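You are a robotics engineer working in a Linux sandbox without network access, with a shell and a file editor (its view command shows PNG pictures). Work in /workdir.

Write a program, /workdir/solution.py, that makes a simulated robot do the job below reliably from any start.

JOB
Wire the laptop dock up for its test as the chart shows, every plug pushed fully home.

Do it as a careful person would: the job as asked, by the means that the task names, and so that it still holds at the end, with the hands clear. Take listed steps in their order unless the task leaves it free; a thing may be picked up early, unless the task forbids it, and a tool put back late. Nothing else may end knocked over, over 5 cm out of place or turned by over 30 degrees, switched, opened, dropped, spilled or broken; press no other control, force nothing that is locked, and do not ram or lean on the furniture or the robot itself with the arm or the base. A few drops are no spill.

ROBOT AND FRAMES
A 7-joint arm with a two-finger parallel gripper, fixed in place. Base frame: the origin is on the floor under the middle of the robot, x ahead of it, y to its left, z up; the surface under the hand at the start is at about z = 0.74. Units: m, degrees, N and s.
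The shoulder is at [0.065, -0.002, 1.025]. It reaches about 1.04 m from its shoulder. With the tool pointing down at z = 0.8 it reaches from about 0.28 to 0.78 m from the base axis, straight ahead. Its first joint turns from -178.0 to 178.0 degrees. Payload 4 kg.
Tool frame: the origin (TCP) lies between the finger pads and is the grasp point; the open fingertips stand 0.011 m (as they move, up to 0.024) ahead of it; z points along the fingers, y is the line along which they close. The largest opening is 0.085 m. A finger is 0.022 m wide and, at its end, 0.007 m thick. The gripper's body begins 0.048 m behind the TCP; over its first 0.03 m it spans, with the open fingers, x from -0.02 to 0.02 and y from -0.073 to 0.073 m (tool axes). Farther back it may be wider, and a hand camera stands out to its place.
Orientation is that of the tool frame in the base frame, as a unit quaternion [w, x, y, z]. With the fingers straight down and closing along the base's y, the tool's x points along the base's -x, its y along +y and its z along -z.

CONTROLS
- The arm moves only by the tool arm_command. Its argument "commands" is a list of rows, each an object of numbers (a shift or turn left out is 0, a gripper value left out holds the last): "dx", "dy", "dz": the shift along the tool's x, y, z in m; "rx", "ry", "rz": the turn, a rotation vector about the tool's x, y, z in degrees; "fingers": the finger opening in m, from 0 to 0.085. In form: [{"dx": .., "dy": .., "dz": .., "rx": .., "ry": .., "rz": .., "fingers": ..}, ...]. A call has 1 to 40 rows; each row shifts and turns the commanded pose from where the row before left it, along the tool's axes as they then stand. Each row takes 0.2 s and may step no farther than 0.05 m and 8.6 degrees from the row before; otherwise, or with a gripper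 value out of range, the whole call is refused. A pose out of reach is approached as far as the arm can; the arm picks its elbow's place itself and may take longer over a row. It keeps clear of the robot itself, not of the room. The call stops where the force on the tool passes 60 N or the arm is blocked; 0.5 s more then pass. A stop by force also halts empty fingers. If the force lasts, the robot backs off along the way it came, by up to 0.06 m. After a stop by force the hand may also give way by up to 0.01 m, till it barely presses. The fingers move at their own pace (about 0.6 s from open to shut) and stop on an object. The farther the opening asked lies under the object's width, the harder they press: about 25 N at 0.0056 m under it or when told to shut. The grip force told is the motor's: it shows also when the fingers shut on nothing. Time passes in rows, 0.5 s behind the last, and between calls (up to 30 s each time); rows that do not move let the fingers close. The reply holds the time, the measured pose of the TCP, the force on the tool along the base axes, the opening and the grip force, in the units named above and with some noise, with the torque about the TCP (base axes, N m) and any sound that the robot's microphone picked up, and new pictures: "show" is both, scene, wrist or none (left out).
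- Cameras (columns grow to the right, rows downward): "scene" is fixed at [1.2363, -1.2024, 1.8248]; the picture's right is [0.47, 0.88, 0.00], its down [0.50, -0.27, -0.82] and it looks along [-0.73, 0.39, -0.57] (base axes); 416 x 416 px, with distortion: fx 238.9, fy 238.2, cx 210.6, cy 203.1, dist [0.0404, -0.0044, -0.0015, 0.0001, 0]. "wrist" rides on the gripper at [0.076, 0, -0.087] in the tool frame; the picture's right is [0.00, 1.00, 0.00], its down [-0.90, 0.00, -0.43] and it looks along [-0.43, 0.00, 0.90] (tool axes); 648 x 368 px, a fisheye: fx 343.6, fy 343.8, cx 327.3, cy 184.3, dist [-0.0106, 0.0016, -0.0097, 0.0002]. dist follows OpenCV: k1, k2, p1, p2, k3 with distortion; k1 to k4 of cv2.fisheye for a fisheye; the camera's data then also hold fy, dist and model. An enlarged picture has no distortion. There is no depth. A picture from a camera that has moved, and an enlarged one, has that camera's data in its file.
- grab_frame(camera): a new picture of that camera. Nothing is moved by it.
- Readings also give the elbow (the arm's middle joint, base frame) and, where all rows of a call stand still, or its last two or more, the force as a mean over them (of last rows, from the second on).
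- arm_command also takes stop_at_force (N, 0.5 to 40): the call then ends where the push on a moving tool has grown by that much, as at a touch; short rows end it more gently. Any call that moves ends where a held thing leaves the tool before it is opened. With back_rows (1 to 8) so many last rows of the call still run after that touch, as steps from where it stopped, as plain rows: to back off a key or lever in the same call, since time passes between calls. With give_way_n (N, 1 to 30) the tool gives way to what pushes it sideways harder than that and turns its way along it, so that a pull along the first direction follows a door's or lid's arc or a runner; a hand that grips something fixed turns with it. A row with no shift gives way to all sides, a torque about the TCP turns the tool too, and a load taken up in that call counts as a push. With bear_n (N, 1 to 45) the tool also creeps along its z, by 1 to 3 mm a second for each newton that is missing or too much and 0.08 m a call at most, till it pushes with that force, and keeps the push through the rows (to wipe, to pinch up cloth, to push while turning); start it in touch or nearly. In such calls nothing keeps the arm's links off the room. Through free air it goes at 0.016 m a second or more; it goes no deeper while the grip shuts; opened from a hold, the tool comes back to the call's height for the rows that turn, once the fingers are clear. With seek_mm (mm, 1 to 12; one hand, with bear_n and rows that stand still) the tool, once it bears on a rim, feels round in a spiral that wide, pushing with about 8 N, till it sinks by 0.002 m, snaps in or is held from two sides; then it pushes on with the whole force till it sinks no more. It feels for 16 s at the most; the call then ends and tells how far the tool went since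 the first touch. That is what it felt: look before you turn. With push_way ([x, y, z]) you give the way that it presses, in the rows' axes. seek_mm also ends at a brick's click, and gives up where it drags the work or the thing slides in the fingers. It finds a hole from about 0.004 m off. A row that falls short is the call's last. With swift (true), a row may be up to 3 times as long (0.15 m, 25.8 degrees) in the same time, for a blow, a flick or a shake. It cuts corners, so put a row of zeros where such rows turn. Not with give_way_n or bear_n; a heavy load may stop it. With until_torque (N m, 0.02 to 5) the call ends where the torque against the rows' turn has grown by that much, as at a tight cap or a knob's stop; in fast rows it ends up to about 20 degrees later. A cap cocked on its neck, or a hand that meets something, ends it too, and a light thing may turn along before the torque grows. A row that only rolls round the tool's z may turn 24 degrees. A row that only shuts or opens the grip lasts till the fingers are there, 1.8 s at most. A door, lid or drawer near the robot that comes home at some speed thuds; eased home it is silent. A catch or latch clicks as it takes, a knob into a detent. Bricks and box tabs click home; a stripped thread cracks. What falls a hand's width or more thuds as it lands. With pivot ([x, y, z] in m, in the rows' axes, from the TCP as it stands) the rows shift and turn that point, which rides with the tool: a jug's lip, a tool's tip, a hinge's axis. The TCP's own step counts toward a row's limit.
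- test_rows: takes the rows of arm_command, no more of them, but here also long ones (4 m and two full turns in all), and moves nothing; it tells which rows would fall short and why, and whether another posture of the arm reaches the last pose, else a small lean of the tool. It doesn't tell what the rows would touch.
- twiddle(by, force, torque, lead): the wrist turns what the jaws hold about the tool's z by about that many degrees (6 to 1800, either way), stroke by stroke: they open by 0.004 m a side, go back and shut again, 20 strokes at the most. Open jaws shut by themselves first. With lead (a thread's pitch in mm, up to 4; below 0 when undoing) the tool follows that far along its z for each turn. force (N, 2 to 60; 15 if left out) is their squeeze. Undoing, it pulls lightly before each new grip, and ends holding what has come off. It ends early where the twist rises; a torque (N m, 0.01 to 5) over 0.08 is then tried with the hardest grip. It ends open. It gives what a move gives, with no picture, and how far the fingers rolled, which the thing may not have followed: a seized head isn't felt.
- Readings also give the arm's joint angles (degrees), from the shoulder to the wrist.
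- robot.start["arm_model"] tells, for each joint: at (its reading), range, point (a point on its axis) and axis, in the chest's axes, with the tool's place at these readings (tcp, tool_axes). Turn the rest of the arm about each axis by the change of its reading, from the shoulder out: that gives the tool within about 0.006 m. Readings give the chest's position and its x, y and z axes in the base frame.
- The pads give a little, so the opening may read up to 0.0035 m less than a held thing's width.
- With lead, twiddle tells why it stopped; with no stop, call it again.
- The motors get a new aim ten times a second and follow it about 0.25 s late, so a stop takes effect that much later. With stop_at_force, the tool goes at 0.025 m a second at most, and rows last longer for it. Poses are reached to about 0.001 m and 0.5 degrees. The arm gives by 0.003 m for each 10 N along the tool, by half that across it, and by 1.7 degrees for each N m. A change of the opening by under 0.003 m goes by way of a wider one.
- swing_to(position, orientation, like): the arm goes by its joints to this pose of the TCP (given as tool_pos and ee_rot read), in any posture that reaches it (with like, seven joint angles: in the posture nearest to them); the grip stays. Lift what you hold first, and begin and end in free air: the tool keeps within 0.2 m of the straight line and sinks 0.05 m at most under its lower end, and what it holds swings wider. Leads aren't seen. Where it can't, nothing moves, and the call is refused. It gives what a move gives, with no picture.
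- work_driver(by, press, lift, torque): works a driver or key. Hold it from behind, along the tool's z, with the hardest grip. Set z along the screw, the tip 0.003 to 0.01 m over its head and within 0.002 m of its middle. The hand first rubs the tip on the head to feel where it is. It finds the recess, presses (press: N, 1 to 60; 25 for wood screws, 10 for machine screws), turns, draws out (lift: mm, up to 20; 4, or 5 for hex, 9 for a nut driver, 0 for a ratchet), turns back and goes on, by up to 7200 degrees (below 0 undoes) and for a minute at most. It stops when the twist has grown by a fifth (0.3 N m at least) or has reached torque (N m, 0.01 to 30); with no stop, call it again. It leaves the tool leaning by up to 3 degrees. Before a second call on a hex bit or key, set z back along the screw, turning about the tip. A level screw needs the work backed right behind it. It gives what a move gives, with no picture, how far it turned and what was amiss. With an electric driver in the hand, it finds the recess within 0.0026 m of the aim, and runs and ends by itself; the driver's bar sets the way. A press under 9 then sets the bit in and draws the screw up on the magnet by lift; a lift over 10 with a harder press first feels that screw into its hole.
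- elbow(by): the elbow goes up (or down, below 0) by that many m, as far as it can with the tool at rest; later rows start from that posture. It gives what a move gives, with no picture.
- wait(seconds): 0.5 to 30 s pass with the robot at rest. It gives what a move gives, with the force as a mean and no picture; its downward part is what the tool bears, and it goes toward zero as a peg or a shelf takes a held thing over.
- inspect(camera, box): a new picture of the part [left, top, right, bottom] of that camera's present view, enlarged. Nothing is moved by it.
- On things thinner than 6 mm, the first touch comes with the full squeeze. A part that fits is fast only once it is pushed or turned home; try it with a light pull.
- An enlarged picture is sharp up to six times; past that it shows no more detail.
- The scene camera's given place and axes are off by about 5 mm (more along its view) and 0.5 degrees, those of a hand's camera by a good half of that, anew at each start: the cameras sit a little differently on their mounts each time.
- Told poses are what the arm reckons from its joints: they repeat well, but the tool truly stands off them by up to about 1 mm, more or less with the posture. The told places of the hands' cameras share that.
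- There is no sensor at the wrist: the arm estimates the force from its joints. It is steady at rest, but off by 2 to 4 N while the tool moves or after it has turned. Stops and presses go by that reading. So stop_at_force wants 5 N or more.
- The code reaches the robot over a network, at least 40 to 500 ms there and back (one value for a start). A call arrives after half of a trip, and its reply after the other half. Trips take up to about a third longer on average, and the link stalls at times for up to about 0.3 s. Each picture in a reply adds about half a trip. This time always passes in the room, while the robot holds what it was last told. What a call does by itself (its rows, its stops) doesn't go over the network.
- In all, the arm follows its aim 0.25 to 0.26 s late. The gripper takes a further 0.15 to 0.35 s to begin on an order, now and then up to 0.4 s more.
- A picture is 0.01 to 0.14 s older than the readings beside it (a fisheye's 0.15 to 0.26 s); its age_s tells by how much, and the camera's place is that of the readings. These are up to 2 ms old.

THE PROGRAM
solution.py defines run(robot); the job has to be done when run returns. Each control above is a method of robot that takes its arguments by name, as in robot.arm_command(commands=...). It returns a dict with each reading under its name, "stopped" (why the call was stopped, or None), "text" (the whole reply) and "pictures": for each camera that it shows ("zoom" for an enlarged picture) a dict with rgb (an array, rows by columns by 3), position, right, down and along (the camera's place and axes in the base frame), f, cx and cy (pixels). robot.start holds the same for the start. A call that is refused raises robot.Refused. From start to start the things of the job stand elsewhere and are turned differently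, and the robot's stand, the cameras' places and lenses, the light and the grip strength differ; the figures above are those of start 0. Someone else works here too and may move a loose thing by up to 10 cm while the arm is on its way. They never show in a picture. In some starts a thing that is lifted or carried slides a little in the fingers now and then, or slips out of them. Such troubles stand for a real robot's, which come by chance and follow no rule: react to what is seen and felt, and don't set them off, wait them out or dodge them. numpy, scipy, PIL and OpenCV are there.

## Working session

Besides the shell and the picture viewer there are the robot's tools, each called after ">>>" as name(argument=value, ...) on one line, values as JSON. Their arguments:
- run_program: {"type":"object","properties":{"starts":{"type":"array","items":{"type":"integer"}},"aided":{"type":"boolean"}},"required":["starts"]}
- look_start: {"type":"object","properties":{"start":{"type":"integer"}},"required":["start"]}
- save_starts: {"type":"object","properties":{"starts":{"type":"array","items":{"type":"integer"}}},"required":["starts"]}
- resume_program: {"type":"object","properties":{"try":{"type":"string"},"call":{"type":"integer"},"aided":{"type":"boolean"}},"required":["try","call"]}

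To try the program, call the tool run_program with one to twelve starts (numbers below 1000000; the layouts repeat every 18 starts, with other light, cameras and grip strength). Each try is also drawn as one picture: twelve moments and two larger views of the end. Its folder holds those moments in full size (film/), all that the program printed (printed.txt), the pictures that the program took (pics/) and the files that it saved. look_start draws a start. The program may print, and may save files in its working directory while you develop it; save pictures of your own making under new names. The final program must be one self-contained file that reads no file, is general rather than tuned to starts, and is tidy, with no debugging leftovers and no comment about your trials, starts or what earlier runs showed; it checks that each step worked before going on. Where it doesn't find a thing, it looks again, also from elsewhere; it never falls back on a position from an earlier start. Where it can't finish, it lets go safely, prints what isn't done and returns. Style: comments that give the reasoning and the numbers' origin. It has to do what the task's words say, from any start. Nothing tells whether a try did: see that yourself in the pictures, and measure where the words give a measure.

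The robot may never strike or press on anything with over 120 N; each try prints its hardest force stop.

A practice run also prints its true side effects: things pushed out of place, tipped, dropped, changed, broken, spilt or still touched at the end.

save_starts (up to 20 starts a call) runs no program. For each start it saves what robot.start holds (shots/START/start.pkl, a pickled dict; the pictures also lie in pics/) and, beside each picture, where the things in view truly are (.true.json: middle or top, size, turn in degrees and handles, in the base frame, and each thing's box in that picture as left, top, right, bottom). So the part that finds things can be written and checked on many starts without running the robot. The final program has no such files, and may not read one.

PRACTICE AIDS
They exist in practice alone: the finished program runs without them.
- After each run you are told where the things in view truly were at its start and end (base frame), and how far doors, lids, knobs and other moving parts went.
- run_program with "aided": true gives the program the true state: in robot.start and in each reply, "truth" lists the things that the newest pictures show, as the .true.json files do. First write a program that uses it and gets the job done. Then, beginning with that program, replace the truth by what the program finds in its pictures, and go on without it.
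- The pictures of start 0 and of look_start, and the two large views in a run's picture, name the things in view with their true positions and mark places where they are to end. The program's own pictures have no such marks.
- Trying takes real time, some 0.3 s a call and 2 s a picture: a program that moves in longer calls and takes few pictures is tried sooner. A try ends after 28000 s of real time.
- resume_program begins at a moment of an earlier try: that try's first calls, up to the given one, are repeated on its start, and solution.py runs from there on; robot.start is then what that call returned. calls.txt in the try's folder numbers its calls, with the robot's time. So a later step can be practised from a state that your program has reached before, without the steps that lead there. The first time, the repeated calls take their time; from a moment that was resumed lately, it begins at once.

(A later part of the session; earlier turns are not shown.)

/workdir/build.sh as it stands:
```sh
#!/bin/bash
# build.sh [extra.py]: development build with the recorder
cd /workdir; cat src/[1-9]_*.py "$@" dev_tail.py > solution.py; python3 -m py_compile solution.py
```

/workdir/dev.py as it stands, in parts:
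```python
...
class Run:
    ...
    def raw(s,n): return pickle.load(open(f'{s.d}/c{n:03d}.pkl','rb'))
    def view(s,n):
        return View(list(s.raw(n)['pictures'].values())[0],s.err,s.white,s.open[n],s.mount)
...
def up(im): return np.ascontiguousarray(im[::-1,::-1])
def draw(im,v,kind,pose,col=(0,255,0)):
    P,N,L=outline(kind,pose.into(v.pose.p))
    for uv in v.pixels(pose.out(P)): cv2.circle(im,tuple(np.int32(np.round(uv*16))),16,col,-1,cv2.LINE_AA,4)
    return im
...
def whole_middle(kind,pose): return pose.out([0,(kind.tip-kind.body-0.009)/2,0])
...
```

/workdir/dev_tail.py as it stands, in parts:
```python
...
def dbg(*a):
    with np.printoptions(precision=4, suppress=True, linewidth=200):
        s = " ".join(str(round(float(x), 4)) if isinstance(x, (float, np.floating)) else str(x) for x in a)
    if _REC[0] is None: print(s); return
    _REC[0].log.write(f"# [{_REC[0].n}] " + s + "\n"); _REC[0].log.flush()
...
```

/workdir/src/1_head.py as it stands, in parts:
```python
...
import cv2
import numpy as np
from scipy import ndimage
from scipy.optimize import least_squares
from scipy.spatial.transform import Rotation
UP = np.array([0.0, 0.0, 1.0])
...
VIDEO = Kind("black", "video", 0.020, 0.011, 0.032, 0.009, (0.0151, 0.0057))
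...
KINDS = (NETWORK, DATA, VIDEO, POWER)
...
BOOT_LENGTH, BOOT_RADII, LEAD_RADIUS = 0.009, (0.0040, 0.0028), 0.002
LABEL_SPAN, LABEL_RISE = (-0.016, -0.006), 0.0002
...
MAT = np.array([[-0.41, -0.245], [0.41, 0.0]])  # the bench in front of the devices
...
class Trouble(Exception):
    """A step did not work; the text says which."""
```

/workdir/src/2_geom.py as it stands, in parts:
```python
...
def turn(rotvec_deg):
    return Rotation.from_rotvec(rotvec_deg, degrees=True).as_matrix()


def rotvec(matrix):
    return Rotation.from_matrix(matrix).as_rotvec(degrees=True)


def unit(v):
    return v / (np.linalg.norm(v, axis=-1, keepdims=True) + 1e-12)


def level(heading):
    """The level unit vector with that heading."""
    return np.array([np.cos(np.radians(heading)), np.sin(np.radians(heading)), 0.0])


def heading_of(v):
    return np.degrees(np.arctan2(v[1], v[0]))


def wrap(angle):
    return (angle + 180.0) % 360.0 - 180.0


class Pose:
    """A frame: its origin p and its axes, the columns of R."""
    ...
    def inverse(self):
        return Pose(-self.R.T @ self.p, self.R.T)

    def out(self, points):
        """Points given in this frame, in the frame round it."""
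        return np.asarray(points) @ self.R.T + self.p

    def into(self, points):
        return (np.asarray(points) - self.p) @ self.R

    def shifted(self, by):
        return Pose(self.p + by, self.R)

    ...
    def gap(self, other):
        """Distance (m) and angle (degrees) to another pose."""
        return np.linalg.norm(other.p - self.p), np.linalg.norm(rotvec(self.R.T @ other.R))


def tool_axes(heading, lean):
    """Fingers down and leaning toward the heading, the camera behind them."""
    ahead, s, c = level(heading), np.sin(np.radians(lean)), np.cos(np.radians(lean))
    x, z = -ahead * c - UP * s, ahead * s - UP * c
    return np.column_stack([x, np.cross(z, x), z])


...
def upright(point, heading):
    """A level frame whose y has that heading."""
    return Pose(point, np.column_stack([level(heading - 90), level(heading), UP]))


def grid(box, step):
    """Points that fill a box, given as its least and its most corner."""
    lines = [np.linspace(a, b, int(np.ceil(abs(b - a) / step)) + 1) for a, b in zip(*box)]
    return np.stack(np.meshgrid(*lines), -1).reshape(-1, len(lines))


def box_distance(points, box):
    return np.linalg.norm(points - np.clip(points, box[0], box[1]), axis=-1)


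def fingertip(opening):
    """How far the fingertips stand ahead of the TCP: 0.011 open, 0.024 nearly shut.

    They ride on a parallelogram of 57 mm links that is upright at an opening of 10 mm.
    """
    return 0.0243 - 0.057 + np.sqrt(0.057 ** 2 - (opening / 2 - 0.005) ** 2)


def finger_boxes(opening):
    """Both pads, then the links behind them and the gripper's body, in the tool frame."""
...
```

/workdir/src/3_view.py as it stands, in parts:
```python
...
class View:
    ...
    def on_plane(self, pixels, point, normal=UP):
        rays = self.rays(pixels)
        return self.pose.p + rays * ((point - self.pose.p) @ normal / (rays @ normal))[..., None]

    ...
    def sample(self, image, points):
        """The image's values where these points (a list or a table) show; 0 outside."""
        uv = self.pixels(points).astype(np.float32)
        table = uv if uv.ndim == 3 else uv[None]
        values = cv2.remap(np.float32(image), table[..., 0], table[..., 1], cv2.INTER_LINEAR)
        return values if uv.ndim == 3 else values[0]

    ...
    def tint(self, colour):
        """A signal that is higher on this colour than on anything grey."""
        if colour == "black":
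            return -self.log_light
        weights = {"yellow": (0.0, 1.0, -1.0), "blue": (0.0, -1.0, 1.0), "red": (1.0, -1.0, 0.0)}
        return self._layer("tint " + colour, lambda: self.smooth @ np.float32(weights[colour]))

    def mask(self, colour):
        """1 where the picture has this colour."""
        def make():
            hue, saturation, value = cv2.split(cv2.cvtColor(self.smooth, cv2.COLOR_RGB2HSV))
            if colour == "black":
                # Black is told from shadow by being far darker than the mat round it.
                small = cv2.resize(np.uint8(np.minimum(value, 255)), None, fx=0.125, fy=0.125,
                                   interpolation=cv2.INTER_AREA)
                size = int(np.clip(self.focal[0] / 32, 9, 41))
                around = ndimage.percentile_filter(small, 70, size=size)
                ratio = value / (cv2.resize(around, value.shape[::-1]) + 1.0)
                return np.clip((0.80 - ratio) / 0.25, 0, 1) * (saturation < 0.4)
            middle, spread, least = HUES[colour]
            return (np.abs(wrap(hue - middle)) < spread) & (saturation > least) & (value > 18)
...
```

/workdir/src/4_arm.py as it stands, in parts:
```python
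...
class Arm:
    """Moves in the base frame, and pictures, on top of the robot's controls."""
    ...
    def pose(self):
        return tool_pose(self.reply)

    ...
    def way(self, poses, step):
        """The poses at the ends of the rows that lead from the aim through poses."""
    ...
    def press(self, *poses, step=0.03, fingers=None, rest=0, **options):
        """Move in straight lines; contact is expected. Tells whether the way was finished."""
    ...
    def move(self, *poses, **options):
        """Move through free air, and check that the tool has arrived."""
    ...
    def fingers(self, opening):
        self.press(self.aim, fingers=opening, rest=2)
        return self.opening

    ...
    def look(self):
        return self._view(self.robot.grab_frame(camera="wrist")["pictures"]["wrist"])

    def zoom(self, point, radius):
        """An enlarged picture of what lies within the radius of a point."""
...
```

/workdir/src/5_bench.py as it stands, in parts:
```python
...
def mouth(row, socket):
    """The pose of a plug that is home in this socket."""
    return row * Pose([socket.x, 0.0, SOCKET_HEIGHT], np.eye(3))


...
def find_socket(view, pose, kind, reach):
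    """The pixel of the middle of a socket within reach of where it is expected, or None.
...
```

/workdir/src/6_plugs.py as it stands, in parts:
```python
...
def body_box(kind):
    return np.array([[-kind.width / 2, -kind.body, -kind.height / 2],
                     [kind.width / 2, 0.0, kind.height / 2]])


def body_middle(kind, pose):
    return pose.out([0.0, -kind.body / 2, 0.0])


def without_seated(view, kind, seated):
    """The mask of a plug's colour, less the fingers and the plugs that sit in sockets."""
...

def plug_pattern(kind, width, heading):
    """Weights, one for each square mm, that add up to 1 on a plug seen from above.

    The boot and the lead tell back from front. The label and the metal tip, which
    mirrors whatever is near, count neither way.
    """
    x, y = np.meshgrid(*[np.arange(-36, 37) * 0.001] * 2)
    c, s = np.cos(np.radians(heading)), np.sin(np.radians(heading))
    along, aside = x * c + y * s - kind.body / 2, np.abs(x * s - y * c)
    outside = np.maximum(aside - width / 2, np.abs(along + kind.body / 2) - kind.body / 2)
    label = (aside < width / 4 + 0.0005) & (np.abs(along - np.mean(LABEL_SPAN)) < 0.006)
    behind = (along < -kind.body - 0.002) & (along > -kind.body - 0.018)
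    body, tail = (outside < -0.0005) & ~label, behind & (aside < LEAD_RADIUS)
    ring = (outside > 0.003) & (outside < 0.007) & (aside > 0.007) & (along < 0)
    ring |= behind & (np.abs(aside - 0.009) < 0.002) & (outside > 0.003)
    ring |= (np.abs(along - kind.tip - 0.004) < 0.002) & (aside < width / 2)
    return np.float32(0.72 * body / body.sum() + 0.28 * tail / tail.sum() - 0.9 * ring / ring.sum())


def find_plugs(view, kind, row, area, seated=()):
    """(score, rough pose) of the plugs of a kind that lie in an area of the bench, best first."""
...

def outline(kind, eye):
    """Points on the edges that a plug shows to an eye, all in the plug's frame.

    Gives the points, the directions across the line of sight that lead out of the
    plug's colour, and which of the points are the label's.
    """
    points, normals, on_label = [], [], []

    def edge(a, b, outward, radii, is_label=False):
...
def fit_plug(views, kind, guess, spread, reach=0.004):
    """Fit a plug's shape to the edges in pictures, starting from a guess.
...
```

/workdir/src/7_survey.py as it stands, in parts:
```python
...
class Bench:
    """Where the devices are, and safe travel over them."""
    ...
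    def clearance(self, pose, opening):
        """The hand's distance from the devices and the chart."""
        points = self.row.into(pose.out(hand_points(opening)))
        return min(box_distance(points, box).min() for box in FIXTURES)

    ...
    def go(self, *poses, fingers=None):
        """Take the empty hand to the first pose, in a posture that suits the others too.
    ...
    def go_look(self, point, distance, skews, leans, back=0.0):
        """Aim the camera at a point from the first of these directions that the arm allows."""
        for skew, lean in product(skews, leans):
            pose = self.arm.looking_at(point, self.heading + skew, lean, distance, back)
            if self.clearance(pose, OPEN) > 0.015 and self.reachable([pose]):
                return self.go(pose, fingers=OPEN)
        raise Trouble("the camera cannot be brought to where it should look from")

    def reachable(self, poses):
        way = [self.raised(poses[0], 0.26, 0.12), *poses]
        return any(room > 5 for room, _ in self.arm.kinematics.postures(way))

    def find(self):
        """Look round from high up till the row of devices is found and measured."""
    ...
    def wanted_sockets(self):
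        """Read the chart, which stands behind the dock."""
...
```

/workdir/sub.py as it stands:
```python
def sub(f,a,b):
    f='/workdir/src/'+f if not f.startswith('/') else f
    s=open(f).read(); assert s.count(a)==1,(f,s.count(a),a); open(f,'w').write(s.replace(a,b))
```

View /workdir/v/ov.png

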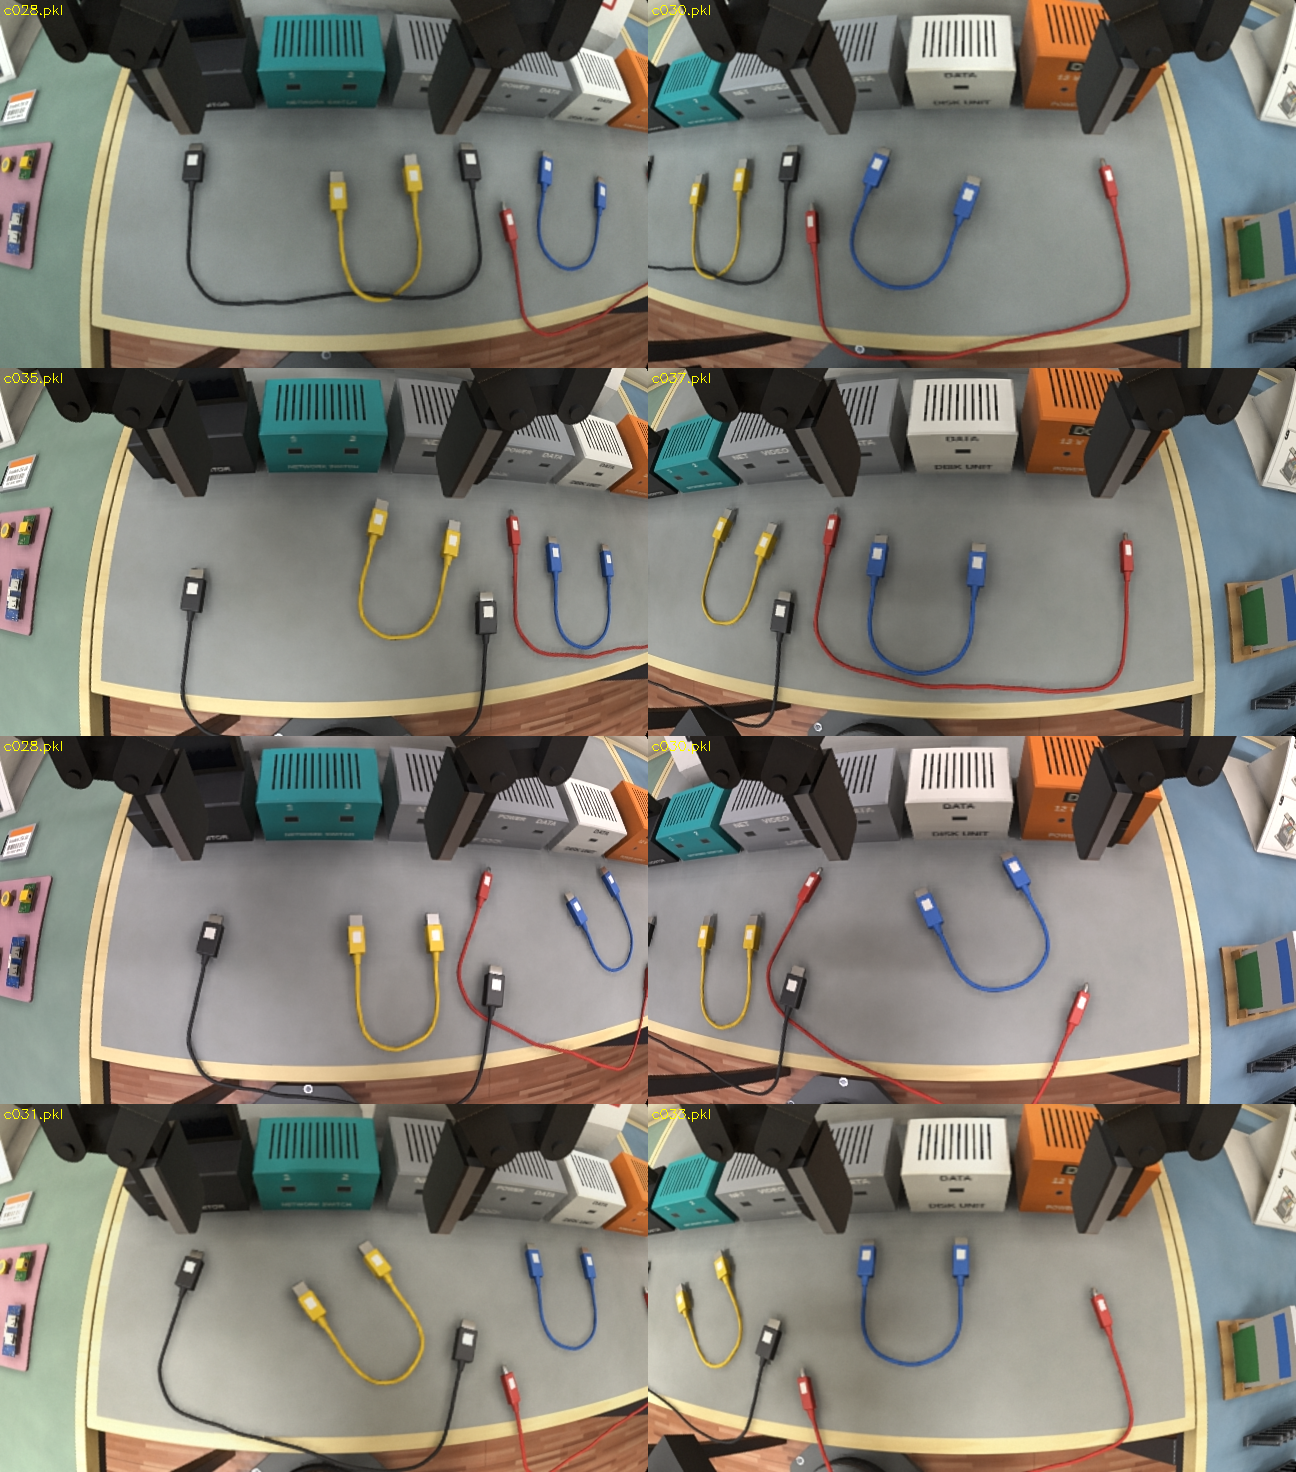

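```bash
cd /workdir && cat > t4.py <<'EOF'
from dev import *
ims=[]
for s in (9,17,18,19):
    r=Run(f'runs/007_start{s}'); r.row.p[2]-=0.001
    v=r.view(r.pics[-2])
    m=np.uint8(v.mask('black')*255); m=cv2.cvtColor(m,cv2.COLOR_GRAY2BGR)
    for sc,p in find_plugs(v,VIDEO,r.row,[[-0.41,-0.26],[0.1,0]]): draw(m,v,VIDEO,p,(0,0,255))
    ims+=[up(m)]
    T=r.raw(r.pics[-2])['truth']
    for t in T:
        if t['name'].startswith('black') and 'plug' in t['name']:
            p=upright(t['centre'],t['yaw']+90)
            print(s,v.sample(v.rgb,p.out([[0,-0.01,0.005],[0.007,0,0.005],[0.025,0,-0.005],[-0.025,0,-0.005],[0.014,0,-0.005],[-0.014,0,-0.005]])).mean(1))
cv2.imwrite('v/m.png',vw.grid(ims,2))
EOF
python3 t4.py
```

```text
9 [ 57.67    53.3154 130.856  143.9875 105.5613  78.5465]
9 [ 67.3413  66.2616 136.306  122.8772  98.4855  85.7724]
17 [ 74.1754  73.5934 142.4147 151.7822 105.9802 137.0591]
17 [ 79.6155  73.4328 122.7238 120.2114  85.014   79.4556]
18 [ 57.577   59.4341 131.4851 141.1292 106.3161 117.4684]
18 [ 98.8185  96.0226 150.1013 132.9432  93.011   93.3489]
19 [ 53.2944  71.9285 135.3122 139.0278 105.8903 133.1138]
19 [ 53.7066  62.8726 125.9062 133.515   52.1053 110.5737]
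```

View /workdir/v/m.png

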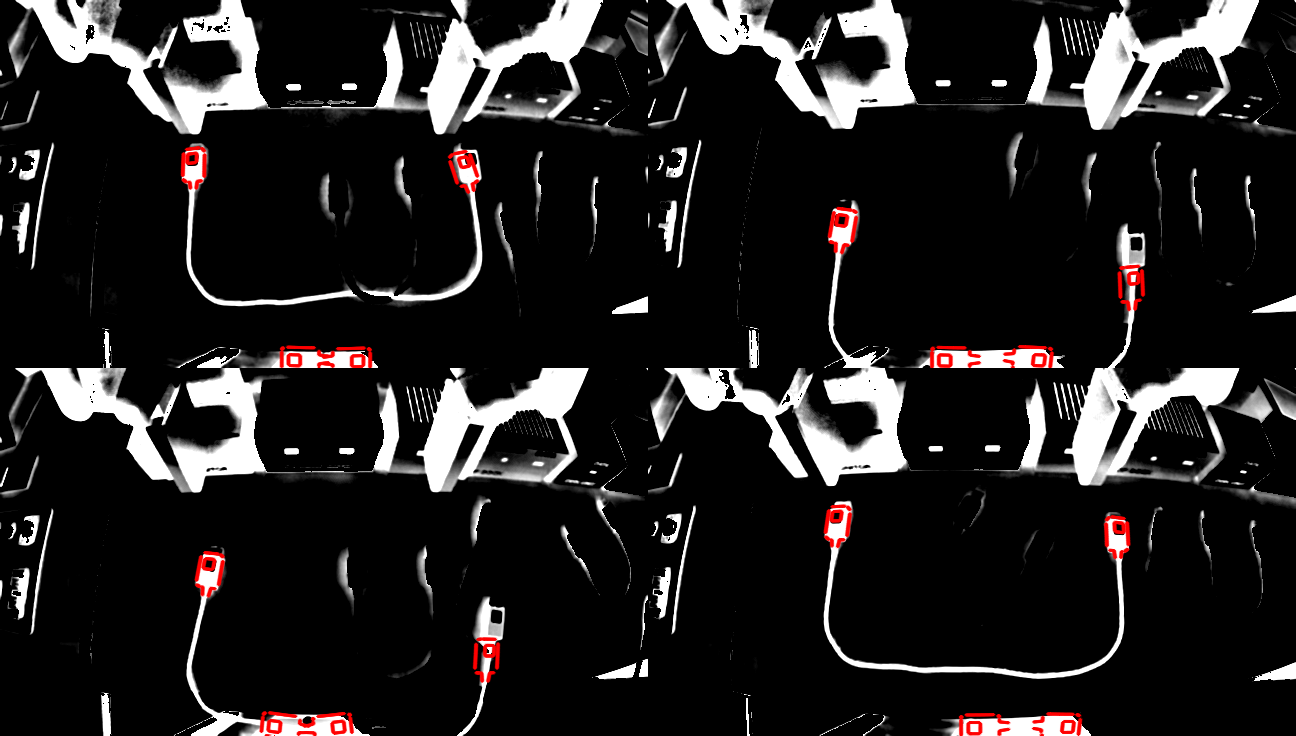

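```bash
cd /workdir && cat > e1.py <<'EOF'
from sub import sub
sub('3_view.py','''            if colour == "black":
                # Black is told from shadow by being far darker than the mat round it.
''','''            if colour in ("black", "white"):
                # Both are judged against the mat round them, which may lie in shade.
''')
sub('3_view.py','''                return np.clip((0.80 - ratio) / 0.25, 0, 1) * (saturation < 0.4)
''','''                beyond = 0.80 - ratio if colour == "black" else ratio - 1.05
                return np.clip(beyond / 0.25, 0, 1) * (saturation < 0.4)
''')
s=open('src/6_plugs.py').read()
a=s.index('def plug_pattern'); b=s.index('def outline')
s=s[:a]+'''CELL, PATTERN_CELLS = 0.0012, 30  # the plan's grain, and half the size of a plug's pattern in it


def plug_patterns(kind, width, heading):
    """Weights for a plug's colour and for white, which add up to 1.3 on a plug seen from above.

    The boot, the lead and the label tell back from front. The metal tip mirrors
    whatever is near, so it counts neither way.
    """
    x, y = np.meshgrid(*[np.arange(-PATTERN_CELLS, PATTERN_CELLS + 1) * CELL] * 2)
    c, s = np.cos(np.radians(heading)), np.sin(np.radians(heading))
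    along, aside = x * c + y * s - kind.body / 2, np.abs(x * s - y * c)
    outside = np.maximum(aside - width / 2, np.abs(along + kind.body / 2) - kind.body / 2)
    off_label = np.maximum(aside - width / 4, np.abs(along - np.mean(LABEL_SPAN)) - 0.005)
    behind = (along < -kind.body - 0.002) & (along > -kind.body - 0.018)
    ring = (outside > 0.003) & (outside < 0.007) & (aside > 0.007) & (along < 0)
    ring |= behind & (np.abs(aside - 0.009) < 0.002) & (outside > 0.003)
    ring |= (np.abs(along - kind.tip - 0.004) < 0.002) & (aside < width / 2)
    body, tail, ring, label = (part / part.sum() for part in (
        (outside < -0.0005) & (off_label > 0.0007), behind & (aside < LEAD_RADIUS), ring, off_label < 0))
    return np.float32([0.72 * body + 0.28 * tail - 0.9 * ring, 0.3 * (label - body)])


def find_plugs(view, kind, row, seated):
    """(score, rough pose) of what may be plugs of a kind on the bench, best first."""
    x, y = np.meshgrid(*[np.arange(a, b, CELL) for a, b in zip(MAT[0] - 0.03, MAT[1] + [0.03, 0.0])])
    points = row.out(np.stack([x, y, 0 * x + kind.height / 2], -1))
    plans = np.array([view.sample(without_seated(view, kind, seated), points),
                      view.sample(view.mask("white"), points + kind.height / 2 * UP)])
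    thick = (cv2.blur(plans[0], (9, 9)) > 0.4) & (box_distance(np.stack([x, y], -1), MAT) == 0)
    thick &= unit(view.pose.p - points)[..., 2] > 0.7  # seen from low down, shapes mislead
    padded = np.pad(plans, [(0, 0)] + [(PATTERN_CELLS,) * 2] * 2)
    patches = sliding_window_view(padded, (2, 2 * PATTERN_CELLS + 1, 2 * PATTERN_CELLS + 1))[0][thick]
    shapes = list(product({kind.width, kind.height}, range(0, 360, 6)))  # flat, or on its side
    scores = np.tensordot(patches, [plug_patterns(kind, *shape) for shape in shapes], [(1, 2, 3)] * 2)
    places, best, found = points[thick], scores.max(1), []
    while best.max(initial=0) > 0.5 and len(found) < 5:
        k = best.argmax()
        heading = heading_of(row.R[:, 0]) + shapes[scores[k].argmax()][1]
        found.append((best[k], upright(places[k] + level(heading) * kind.body / 2, heading)))
        aside, along, _ = found[-1][1].into(places).T
        best[(np.abs(aside) < kind.width / 2 + 0.003) & (np.abs(along + 0.02) < 0.04)] = 0
    return found


'''+s[b:]
open('src/6_plugs.py','w').write(s)
sub('1_head.py','import numpy as np\n','import numpy as np\nfrom numpy.lib.stride_tricks import sliding_window_view\n')
EOF
python3 e1.py; cat > t3.py <<'EOF'
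from dev import *
import time
for d in sorted(glob.glob('runs/007*')):
    r=Run(d); r.row.p[2]-=0.001
    for n in r.pics[-2:]:
        v=r.view(n); T=r.raw(n)['truth']; o=f'{d[-2:]} '; t0=time.time()
        for kind in KINDS:
            F=find_plugs(v,kind,r.row,()); o+=f' {kind.colour[:3]}:'
            for sc,p in F:
                f=fit_plug([v],kind,p,(3,3,1,3,3,8),0.003)
                e=min([np.linalg.norm(t['centre']-whole_middle(kind,f.pose)) for t in T if t['name'].startswith(kind.colour) and 'plug' in t['name']]+[1])
                o+=f' {"T" if e<0.005 else "x"}{sc*100:.0f}/{f.body*100:.0f}/{f.label*100:.0f}'
        print(o)
print(time.time()-t0)
EOF
python3 t3.py
```

```text
11  yel: T108/53/71 T103/87/79 blu: T115/86/71 bla: T106/100/95 T105/100/75 x77/26/0 x74/32/0 x65/21/2 red: T107/74/50
11  yel: T106/82/71 x54/17/0 blu: T117/90/100 T117/57/100 bla: T93/93/95 x80/38/5 x80/28/0 x74/32/0 x73/14/0 red: T110/56/68 T109/66/44 x54/25/29
12  yel: T111/80/100 T108/71/61 blu: T114/52/71 bla: T113/92/52 T106/97/55 x81/26/0 x74/6/39 x71/14/2 red: T106/73/68 x76/9/32
12  yel: T101/40/50 blu: T114/88/100 T112/48/89 bla: T103/86/52 x78/33/0 x74/9/0 x66/13/7 x65/8/0 red: T111/55/68 T108/83/68 x65/15/15 x58/31/0
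14  yel: T105/79/84 T104/69/71 blu: T112/48/71 bla: T110/100/59 T106/96/66 x62/6/0 x58/9/5 x57/6/2 red: T107/53/68
14  yel: x58/21/34 blu: T117/94/100 T116/54/100 bla: T95/93/50 x76/25/0 x72/41/0 x71/11/2 x64/10/25 red: T108/50/65 T107/50/68 x56/8/0
17  yel: T111/98/100 T109/60/71 blu: T115/53/71 x56/9/3 bla: T108/98/73 T94/99/82 x90/29/0 x81/27/7 x76/23/50 red: T109/79/65
17  yel: T110/86/71 x58/17/18 blu: T117/58/100 T116/83/100 bla: T98/98/77 x80/17/0 x78/2/9 x77/25/0 x73/4/30 red: T113/76/65 T109/53/68
18  yel: T111/50/71 T106/79/100 blu: x66/4/0 bla: T113/92/70 x87/10/48 T83/99/75 x79/14/0 x75/8/32 red: T104/56/62 x68/21/18
18  yel: T110/81/71 T88/81/68 blu: T119/91/100 T116/57/92 bla: T101/90/75 x80/13/2 x80/28/0 x72/13/45 x65/2/18 red: T113/75/68 T103/51/68 x64/9/3 x53/10/26
19  yel: T114/96/100 T109/70/92 blu: T115/52/71 x56/10/5 bla: T115/98/75 T108/100/73 x89/2/16 x80/28/0 x60/6/7 red: T107/55/65 x59/22/3
19  yel: T105/83/71 blu: T116/83/100 T115/48/100 bla: T93/91/75 x77/24/0 x72/8/5 x72/27/14 x63/9/11 red: T115/58/68 T113/55/68 x60/32/32
t9  yel: T110/65/58 T107/84/100 blu: T109/36/53 bla: T109/100/68 T102/99/57 x94/29/0 x90/28/5 x74/9/2 red: T109/67/29 x65/25/29 x63/27/0 x62/15/0
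t9  yel: T103/76/68 blu: T117/89/100 T116/53/95 bla: T100/96/50 x81/41/0 x78/27/0 x78/10/9 x72/8/2 red: T116/49/68 T109/72/44 x62/20/32 x50/13/0
0.7294402122497559
```

```bash
cd /workdir && cat > src/8_grips.py <<'EOF'
# ---------------------------------------------------------------- choosing a grip

Plug = namedtuple("Plug", "kind pose")
# The tool's pose, the width between the pads, the plug's pose in the tool once the pads
# have squared it, and a cost that counts in mm of things being in the way.
Grip = namedtuple("Grip", "tool width hold cost")
SIDE_GAP = 0.004  # between an open finger and the plug


def plug_points(plug, lead_length):
    """Points on a plug and on the straight start of its lead, and how firm each is."""
    body = grid(body_box(plug.kind), 0.006)
    behind = np.arange(0.0, BOOT_LENGTH + lead_length, 0.004)
    tail = np.outer(plug.kind.body + behind, [0.0, -1.0, 0.0])
    firmness = np.r_[np.ones(len(body)), np.interp(behind, [BOOT_LENGTH, 0.03, 0.08], [1, 0.3, 0.1])]
    return plug.pose.out(np.vstack([body, tail])), firmness


def crowding(tool, opening, obstacles):
    """How many mm the worst of these points stands in the hand's way, with 2 mm to spare."""
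    worst = 0.0
    boxes = np.array(finger_boxes(opening))[:, :, None]
    for points, firmness in obstacles:
        local = tool.into(points)
        depth = np.minimum(local - boxes[:, 0], boxes[:, 1] - local).min(2).max(0) + 0.002
        worst = max(worst, 1000 * (depth * firmness).max())
    return worst


def grip_on(plug, lean, shift, lift):
    """A grip from above with the fingers' lowest corner so far over the plug's underside.

    Unshifted, the fingers end 4 to 6 mm behind the body's front, to clear the device.
    """
    kind, (side, ahead, top) = plug.kind, plug.pose.R.T
    quarters = int(np.round(np.degrees(np.arctan2(-side[2], top[2])) / 90))
    width, height = (kind.height, kind.width) if quarters % 2 else (kind.width, kind.height)
    side = unit(np.cross(ahead, UP))
    squared = Pose(plug.pose.p, np.column_stack([side, ahead, np.cross(side, ahead)]))
    R = tool_axes(90, lean)
    past_axis = (height / 2 - lift - 0.011 * abs(R[2, 0])) / -R[2, 2]
    tool = Pose([0, shift - max(kind.body / 2 + 0.0015, 0.016), 0] + (past_axis - fingertip(width)) * R[:, 2], R)
    return Grip(squared * tool, width, tool.inverse() * Pose(np.zeros(3), turn([0, 90 * quarters, 0])), 0.0)


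def grips(plug, bench, obstacles, lift=0.0012):
    """Ways to pick a plug up, best first.

    A lean of 12 degrees keeps the hand off the devices and leaves much pad on the plug.
    A hand that leans back is only good for turning a plug round.
    """
    found = []
    for (lean, dislike), shift in product(((12, 0), (20, 0.5), (28, 1.5), (3, 2), (-10, 4)), (0, -0.005)):
        grip = grip_on(plug, lean, shift, lift)
        opening = grip.width + 2 * SIDE_GAP
        corners = bench.row.into(grip.tool.out(grid(finger_boxes(grip.width)[0], 1)))
        tool = grip.tool.shifted(max(0.0, 0.0012 - corners[:, 2].min()) * UP)
        cost = dislike - 100 * shift + crowding(tool, opening, obstacles)
        cost += 20 * (bench.clearance(tool, opening) < 0.003)
        found.append(Grip(tool, grip.width, tool.inverse() * grip.tool * grip.hold, cost))
    return sorted(found, key=lambda grip: grip.cost)


def backed(tool, distance):
    """The tool drawn back along its fingers, the way that it comes and goes."""
    return tool.shifted(-distance * tool.R[:, 2])


def entering(target, kind, hold, depth):
    """The tool's pose with the held plug's tip so deep in a socket (before it, below 0)."""
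    return target * Pose([0.0, depth - kind.tip, 0.0], np.eye(3)) * hold.inverse()


EOF
cat > src/9_job.py <<'EOF'
# ---------------------------------------------------------------- the job

class Job:
    """The wiring itself, with what is known of the plugs."""

    def __init__(self, arm, bench, wanted):
        self.arm, self.bench, self.row = arm, bench, bench.row
        # Short leads come first, as the long ones would be dragged over them. The dock's
        # end comes first, as the other end then springs away from the crowded middle.
        self.wanted = sorted(wanted, key=lambda s: (KINDS.index(s.kind), abs(s.x)))
        self.seated = []
        self.loose = []
        self.held = None  # a Plug with its pose in the tool frame
        self.failures = dict.fromkeys(wanted, 0)

    @property
    def todo(self):
        return [socket for socket in self.wanted if socket not in self.seated]

    def obstacles(self, without=(), also_seated=()):
        seated = [Plug(s.kind, mouth(self.row, s)) for s in [*self.seated, *also_seated]]
        return [plug_points(plug, 0.07) for plug in seated] + [
            plug_points(plug, 0.02) for plug in self.loose if not any(plug is p for p in without)]

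    def look_over(self):
        """Find the loose plugs, from more places if some are missing."""
        missing = {kind: sum(s.kind is kind for s in self.todo) for kind in KINDS}
        seated = [mouth(self.row, socket) for socket in self.seated]
        side = np.sign(self.row.into(self.arm.pose.p)[0])
        seen = {kind: [] for kind in KINDS}
        for x, y in ((0.16, -0.11), (-0.16, -0.11), (-0.3, -0.08), (0.0, -0.08), (0.3, -0.08)):
            self.bench.go_look(self.row.out([side * x, y, 0]), 0.31, (0,), (-8, 0), back=10)
            view = self.arm.look()
            for kind in filter(missing.get, KINDS):
                for score, guess in find_plugs(view, kind, self.row, seated):
                    fit = fit_plug([view], kind, guess, (3, 3, 1, 3, 3, 8), 0.003)
                    seen[kind].append((score + fit.body + fit.label, fit.pose))
            found = [(merit, Plug(kind, pose)) for kind in KINDS
                     for merit, pose in distinct(seen[kind], kind)[:missing[kind]]]
            dbg("loose", [(p.kind.colour, round(float(m), 2), self.row.into(p.pose.p)[:2].round(3).tolist(), round(wrap(heading_of(p.pose.R[:, 1]) - self.bench.heading))) for m, p in found])
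            self.loose = [plug for merit, plug in found if merit > 1.7]
            if len(self.loose) == len(self.todo):
                return

    def choose(self):
        """The next plug and its socket: easy to pick, and not in the way of others once seated."""
        def cost(plug, without, also_seated=()):
            return grips(plug, self.bench, self.obstacles([plug, without], also_seated))[0].cost

        options = []
        for rank, socket in enumerate(self.todo):
            mate = next(s for s in self.wanted if s.kind is socket.kind and s is not socket)
            plugs = [plug for plug in self.loose if plug.kind is socket.kind]
            if plugs:
                plug = max(plugs, key=lambda p: self.row.into(p.pose.p)[0] * (socket.x - mate.x))
                near = [p for p in self.loose if p is not plug and p.pose.gap(mouth(self.row, socket))[0] < 0.15]
                hindrance = sum(cost(p, plug, [socket]) - cost(p, plug) for p in near)
                options.append((0.3 * rank + cost(plug, None) + hindrance + 1.5 * self.failures[socket], plug, socket))
        dbg("options", [(s.name, round(float(c), 1)) for c, _, s in options])
        if not options:
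            raise Trouble("no loose plug is to be seen")
        return min(options, key=lambda option: option[0])[1:]

    def pick(self, rough, socket):
        """Measure a plug from two sides and take it."""
        arm, bench, kind = self.arm, self.bench, rough.kind
        obstacles = self.obstacles([rough])
        middle = body_middle(kind, rough.pose)
        bench.go_look(middle, 0.22, (0,), (-8, 0, 8), back=12)
        above = arm.zoom(middle, 0.045)
        fit = fit_plug([above], kind, rough.pose, (4, 4, 1, 4, 4, 10))
        dbg("above", kind.colour, fit.pose.p, fit.body, fit.label)
        if fit.body < 0.5:
            raise Trouble("the plug is not where it was seen")
        for grip in grips(Plug(kind, fit.pose), bench, obstacles):
            poses = [backed(grip.tool, 0.07), grip.tool, backed(grip.tool, 0.05), entering(mouth(self.row, socket), kind, grip.hold, 0)]
            if bench.reachable(poses):
                break
        else:
            raise Trouble("the plug is out of reach")
        bench.go(*poses, fingers=grip.width + 2 * SIDE_GAP)
        close = arm.zoom(body_middle(kind, fit.pose), 0.04)
        fit = fit_plug([above, close], kind, fit.pose, (4, 4, 3, 6, 6, 10), 0.003)
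        dbg("close", kind.colour, fit.pose.p, self.row.into(body_middle(kind, fit.pose)), rotvec(self.row.R.T @ fit.pose.R), fit.body, fit.label)
        if fit.body < 0.5:
            raise Trouble("the plug has moved")
        pose = fit.pose
        middle = body_middle(kind, pose)
        if self.row.into(middle)[2] < kind.height / 2 + 0.0015 and abs(pose.R[2, 1]) < 0.06:
            middle[2] = self.row.p[2] + kind.height / 2
            heading = heading_of(pose.R[:, 1])
            pose = upright(middle + level(heading) * kind.body / 2, heading)
        grip = min(grips(Plug(kind, pose), bench, obstacles), key=lambda g: g.tool.gap(grip.tool)[1] + 1000 * g.tool.gap(grip.tool)[0])
        dbg("grip", grip.tool.p, grip.cost, grip.hold.p, rotvec(grip.hold.R))
        arm.move(backed(grip.tool, 0.05), backed(grip.tool, 0.02), step=0.012, rest=1)
        if not arm.press(grip.tool, step=0.004, rest=1, stop_at_force=10):
            raise Trouble("a finger met something beside the plug")
        width = arm.fingers(0)
        self.held = Plug(kind, grip.hold)
        if not -0.004 < width - grip.width < 0.0015:
            raise Trouble("the fingers did not close on the plug alone")
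        self.measure_hold((0.5, 2, 0.4, 2, 0.5, 0.5))

    def measure_hold(self, spread, ahead=0.0):
        arm, (kind, hold) = self.arm, self.held
        view = arm.zoom((arm.pose * hold).out([0, ahead - kind.body / 2, 0]), 0.024 + 0.6 * ahead)
        fit = fit_plug([view], kind, view.tool * hold, spread)
        change = (view.tool * hold).inverse() * fit.pose
        dbg("hold", kind.colour, change.p * 1000, rotvec(change.R), fit.body, fit.label)
        self.held = Plug(kind, view.tool.inverse() * fit.pose)
        return view

    def insert(self, socket):
        arm, kind = self.arm, socket.kind
        target = mouth(self.row, socket)
        inward = target.R[:, 1]
        before = entering(target, kind, self.held.pose, -0.020)
        arm.move(backed(arm.aim, 0.055), backed(before, 0.02), before, step=0.012, rest=2)
        view = self.measure_hold((0.5, 1, 1, 3, 0.5, 0.5), 0.012)
        pixel = find_socket(view, target, kind, 0.003)
        if pixel is not None:
            off = target.into(view.on_plane(pixel, target.p, inward))
            dbg("socket", off * 1000)
            target = target * Pose([off[0], 0, 0.3 * off[2]], np.eye(3))
        hold = self.held.pose

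        def depth():
            return target.into((arm.pose * hold).p)[1] + kind.tip

        arm.move(entering(target, kind, hold, -0.003), step=0.005, rest=4)
        free = arm.force
        dbg("at", target.into((arm.pose * hold).p) * 1000, free)
        for d in (0.001, 0.003, 0.005):
            arm.press(entering(target, kind, hold, d), step=0.001, rest=4, stop_at_force=18)
            dbg("push", d, depth(), (free - arm.force) @ target.R, arm.heard.split())
            if (free - arm.force) @ inward > 8 and d < 0.004:
                arm.press(arm.aim, rest=5, bear_n=15, seek_mm=4, push_way=(arm.aim.R.T @ inward).tolist())
                dbg("seek", target.into((arm.pose * hold).p) * 1000)
                target = target * Pose(target.into((arm.pose * hold).p) * [1, 0, 1], np.eye(3))
                arm.aim = arm.pose.shifted(0.002 * inward)
                d = depth() + 0.002
                break
        while d < kind.tip + 0.008:
            d += 0.0015
            arm.press(entering(target, kind, hold, d), step=0.001, rest=3)
            dbg("push", d, depth(), (free - arm.force) @ target.R, arm.heard.split())
            if (free - arm.force) @ inward > 24:
                break
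        arm.heard = ""
        self.measure_hold((0.5, 1, 1, 3, 0.5, 0.5))
        arm.press(entering(target, kind, hold, d - 0.0035), step=0.001, rest=3)
        dbg("relax", depth(), (free - arm.force) @ target.R)
        self.let_go()

    def let_go(self):
        arm = self.arm
        arm.fingers(arm.opening + 2 * SIDE_GAP)
        self.held = None
        arm.move(backed(arm.aim, 0.05), step=0.012)

    def seat_gap(self, socket):
        target = mouth(self.row, socket)
        middle = body_middle(socket.kind, target)
        self.bench.go_look(middle, 0.22, (0,), (-8, 0, 8), back=5)
        fit = fit_plug([self.arm.zoom(middle, 0.035)], socket.kind, target, (1, 5, 0.5, 2, 2, 2))
        dbg("seat", socket.name, target.into(fit.pose.p) * 1000, fit.body, fit.label)
        return -target.into(fit.pose.p)[1] if fit.body > 0.4 else None

    def wire(self):
        for _ in range(12):
            if not self.todo:
                return
            socket = None
            try:
                self.look_over()
                plug, socket = self.choose()
                self.pick(plug, socket)
                self.insert(socket)
                if self.seat_gap(socket) is not None:
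                    self.seated.append(socket)
            except Trouble as trouble:
                print(f"{socket.name if socket else 'Looking'}: {trouble}.")
                dbg("TROUBLE", trouble)
                if socket:
                    self.failures[socket] += 1
                self.let_go()


def run(robot):
    arm = Arm(robot)
    bench = Bench(arm)
    bench.find()
    job = Job(arm, bench, bench.wanted_sockets())
    job.wire()
    print("Not done:", [socket.name for socket in job.todo])
EOF
cat > e2.py <<'EOF'
from sub import sub
sub('6_plugs.py','def outline(kind, eye):','''def distinct(found, kind):
    """These (merit, pose) pairs, best first, with one left for each place."""
    kept = []
    for merit, pose in sorted(found, key=lambda pair: -pair[0]):
        if all(np.linalg.norm(body_middle(kind, pose) - body_middle(kind, p)) > 0.013 for _, p in kept):
            kept.append((merit, pose))
    return kept


def outline(kind, eye):''')
EOF
python3 e2.py; ./build.sh
```

```text
(no output)
```

>>> run_program(starts=[0,9,17,18], aided=true)

```text
start 0: the program ran to its end; ended at 544 s after 307 calls; force stops 0; side effects: none; picture: runs/008_start0/film.png
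truly, at the start (base frame, m): yellow network lead middle [0.117, 0.416, 0.743]; yellow network plug middle [0.079, 0.484, 0.746], turned 1.0 degrees; yellow network plug middle [0.154, 0.485, 0.746], turned 1.0 degrees; black video lead middle [0.056, 0.356, 0.736]; black video plug middle [-0.059, 0.484, 0.745], turned -11.0 degrees; black video plug middle [0.213, 0.43, 0.746], turned -12.0 degrees; blue data lead middle [0.419, 0.469, 0.743]; blue data plug middle [0.348, 0.511, 0.745], turned 25.0 degrees; blue data plug middle [0.432, 0.55, 0.745], turned 25.0 degrees; red power lead middle [0.308, 0.383, 0.742]; red power plug middle [0.218, 0.539, 0.745], turned -25.0 degrees; red power plug middle [0.485, 0.417, 0.745], turned -24.0 degrees; blue port board middle [-0.332, 0.447, 0.758], turned 0.0 degrees; charging board middle [-0.332, 0.531, 0.76], turned 0.0 degrees; pink parts rest middle [-0.38, 0.483, 0.747], turned 0.0 degrees; laptop ram board middle [-0.412, 0.445, 0.756], turned 0.0 degrees
truly, at the end (base frame, m): yellow network lead middle [0.109, 0.512, 0.776]; yellow network plug middle [0.071, 0.58, 0.782], turned 0.0 degrees; yellow network plug middle [0.146, 0.58, 0.782], turned 0.0 degrees; black video lead middle [0.053, 0.474, 0.756]; black video plug middle [0.192, 0.575, 0.781], turned 0.0 degrees; blue data lead middle [0.331, 0.507, 0.776]; blue data plug middle [0.284, 0.575, 0.782], turned 0.0 degrees; blue data plug middle [0.377, 0.575, 0.782], turned 0.0 degrees; red power lead middle [0.383, 0.472, 0.756]; red power plug middle [0.238, 0.575, 0.781], turned 0.0 degrees; red power plug middle [0.531, 0.575, 0.782], turned 0.0 degrees; blue banded hard disk middle [0.692, 0.423, 0.796], turned 0.0 degrees; red banded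 hard disk middle [0.734, 0.423, 0.796], turned 0.0 degrees; yellow banded hard disk middle [0.776, 0.423, 0.796], turned 0.0 degrees; drive rack middle [0.755, 0.423, 0.752], turned 0.0 degrees; green banded hard disk middle [0.818, 0.423, 0.796], turned 0.0 degrees
Not done: []

start 9: the program ran to its end; ended at 497 s after 292 calls; force stops 0; side effects: none; picture: runs/008_start9/film.png
truly, at the start (base frame, m): yellow network lead middle [0.345, 0.272, 0.744]; yellow network plug middle [0.358, 0.344, 0.747], turned -42.0 degrees; yellow network plug middle [0.421, 0.305, 0.746], turned -42.0 degrees; black video lead middle [0.306, 0.295, 0.744]; black video plug middle [0.278, 0.465, 0.745], turned -44.0 degrees; black video plug middle [0.475, 0.27, 0.745], turned -44.0 degrees; blue data lead middle [0.5, 0.125, 0.743]; blue data plug middle [0.582, 0.113, 0.745], turned -64.0 degrees; red power lead middle [0.514, 0.028, 0.742]; red power plug middle [0.457, 0.199, 0.745], turned -36.0 degrees; charging board middle [0.105, 0.646, 0.76], turned -45.0 degrees; blue port board middle [0.046, 0.586, 0.758], turned -45.0 degrees; wiring chart middle [0.711, 0.405, 0.915], turned -51.0 degrees
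truly, at the end (base frame, m): yellow network lead middle [0.403, 0.322, 0.772]; yellow network plug middle [0.425, 0.395, 0.782], turned -45.0 degrees; yellow network plug middle [0.478, 0.342, 0.782], turned -45.0 degrees; black video lead middle [0.353, 0.335, 0.766]; black video plug middle [0.507, 0.306, 0.782], turned -45.0 degrees; blue data lead middle [0.557, 0.16, 0.777]; blue data plug middle [0.572, 0.241, 0.782], turned -45.0 degrees; blue data plug middle [0.638, 0.175, 0.782], turned -45.0 degrees; red power lead middle [0.57, 0.098, 0.757]; red power plug middle [0.54, 0.274, 0.782], turned -45.0 degrees; red power plug middle [0.747, 0.067, 0.782], turned -45.0 degrees; blue banded hard disk middle [0.753, -0.155, 0.796], turned -45.0 degrees; red banded hard disk middle [0.783, -0.185, 0.796], turned -45.0 degrees; yellow banded hard disk middle [0.812, -0.214, 0.796], turned -45.0 degrees; drive rack middle [0.798, -0.199, 0.752], turned -45.0 degrees; wiring chart middle [0.711, 0.405, 0.915], turned -51.0 degrees
Not done: []

start 17: the program ran to its end; ended at 690 s after 342 calls; force stops 0; side effects: none; picture: runs/008_start17/film.png
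truly, at the start (base frame, m): yellow network lead middle [0.298, 0.279, 0.743]; yellow network plug middle [0.34, 0.345, 0.746], turned -61.0 degrees; yellow network plug middle [0.376, 0.279, 0.746], turned -61.0 degrees; black video lead middle [0.178, 0.245, 0.734]; black video plug middle [0.167, 0.416, 0.745], turned -50.0 degrees; black video plug middle [0.345, 0.204, 0.745], turned -49.0 degrees; blue data lead middle [0.432, 0.098, 0.743]; blue data plug middle [0.515, 0.105, 0.745], turned -50.0 degrees; red power lead middle [0.454, 0.055, 0.742]; blue port board middle [-0.025, 0.586, 0.758], turned -45.0 degrees; charging board middle [0.035, 0.646, 0.76], turned -45.0 degrees; yellow clock cell middle [-0.001, 0.681, 0.757], turned -45.0 degrees; pink parts rest middle [-0.033, 0.646, 0.747], turned -45.0 degrees
truly, at the end (base frame, m): yellow network lead middle [0.333, 0.321, 0.774]; yellow network plug middle [0.354, 0.395, 0.781], turned -45.0 degrees; yellow network plug middle [0.407, 0.342, 0.782], turned -45.0 degrees; black video lead middle [0.267, 0.332, 0.756]; black video plug middle [0.24, 0.502, 0.781], turned -45.0 degrees; black video plug middle [0.436, 0.306, 0.781], turned -45.0 degrees; blue data lead middle [0.486, 0.16, 0.775]; blue data plug middle [0.501, 0.241, 0.781], turned -45.0 degrees; blue data plug middle [0.567, 0.175, 0.782], turned -45.0 degrees; red power lead middle [0.5, 0.097, 0.756]; red power plug middle [0.469, 0.274, 0.782], turned -45.0 degrees; red power plug middle [0.676, 0.067, 0.782], turned -45.0 degrees; wiring chart middle [0.667, 0.408, 0.915], turned -47.0 degrees
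switch 2: the plug has moved.
dock DATA: a finger met something beside the plug.
dock DATA: a finger met something beside the plug.
dock POWER: a finger met something beside the plug.
Not done: []

start 18: the program ran to its end; ended at 636 s after 304 calls; force stops 0; side effects: none; picture: runs/008_start18/film.png
truly, at the start (base frame, m): yellow network lead middle [0.117, 0.416, 0.743]; yellow network plug middle [0.079, 0.484, 0.746], turned 1.0 degrees; yellow network plug middle [0.154, 0.485, 0.746], turned 1.0 degrees; black video lead middle [0.056, 0.356, 0.736]; black video plug middle [-0.059, 0.484, 0.745], turned -11.0 degrees; black video plug middle [0.213, 0.43, 0.746], turned -12.0 degrees; blue data lead middle [0.419, 0.469, 0.743]; blue data plug middle [0.348, 0.511, 0.745], turned 25.0 degrees; blue data plug middle [0.432, 0.55, 0.745], turned 25.0 degrees; red power lead middle [0.308, 0.383, 0.742]; red power plug middle [0.218, 0.539, 0.745], turned -25.0 degrees; red power plug middle [0.485, 0.417, 0.745], turned -24.0 degrees
truly, at the end (base frame, m): yellow network lead middle [0.109, 0.512, 0.776]; yellow network plug middle [0.071, 0.58, 0.782], turned 0.0 degrees; yellow network plug middle [0.146, 0.58, 0.782], turned 0.0 degrees; black video lead middle [0.053, 0.474, 0.756]; black video plug middle [0.192, 0.575, 0.781], turned 0.0 degrees; blue data lead middle [0.331, 0.507, 0.777]; blue data plug middle [0.284, 0.575, 0.782], turned 0.0 degrees; blue data plug middle [0.377, 0.575, 0.782], turned 0.0 degrees; red power lead middle [0.383, 0.473, 0.757]; red power plug middle [0.238, 0.575, 0.782], turned 0.0 degrees; red power plug middle [0.531, 0.575, 0.782], turned 0.0 degrees; blue banded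 hard disk middle [0.692, 0.423, 0.796], turned 0.0 degrees; red banded hard disk middle [0.734, 0.423, 0.796], turned 0.0 degrees; yellow banded hard disk middle [0.776, 0.423, 0.796], turned 0.0 degrees; drive rack middle [0.755, 0.423, 0.752], turned 0.0 degrees; green banded hard disk middle [0.818, 0.423, 0.796], turned 0.0 degrees
Not done: []
```

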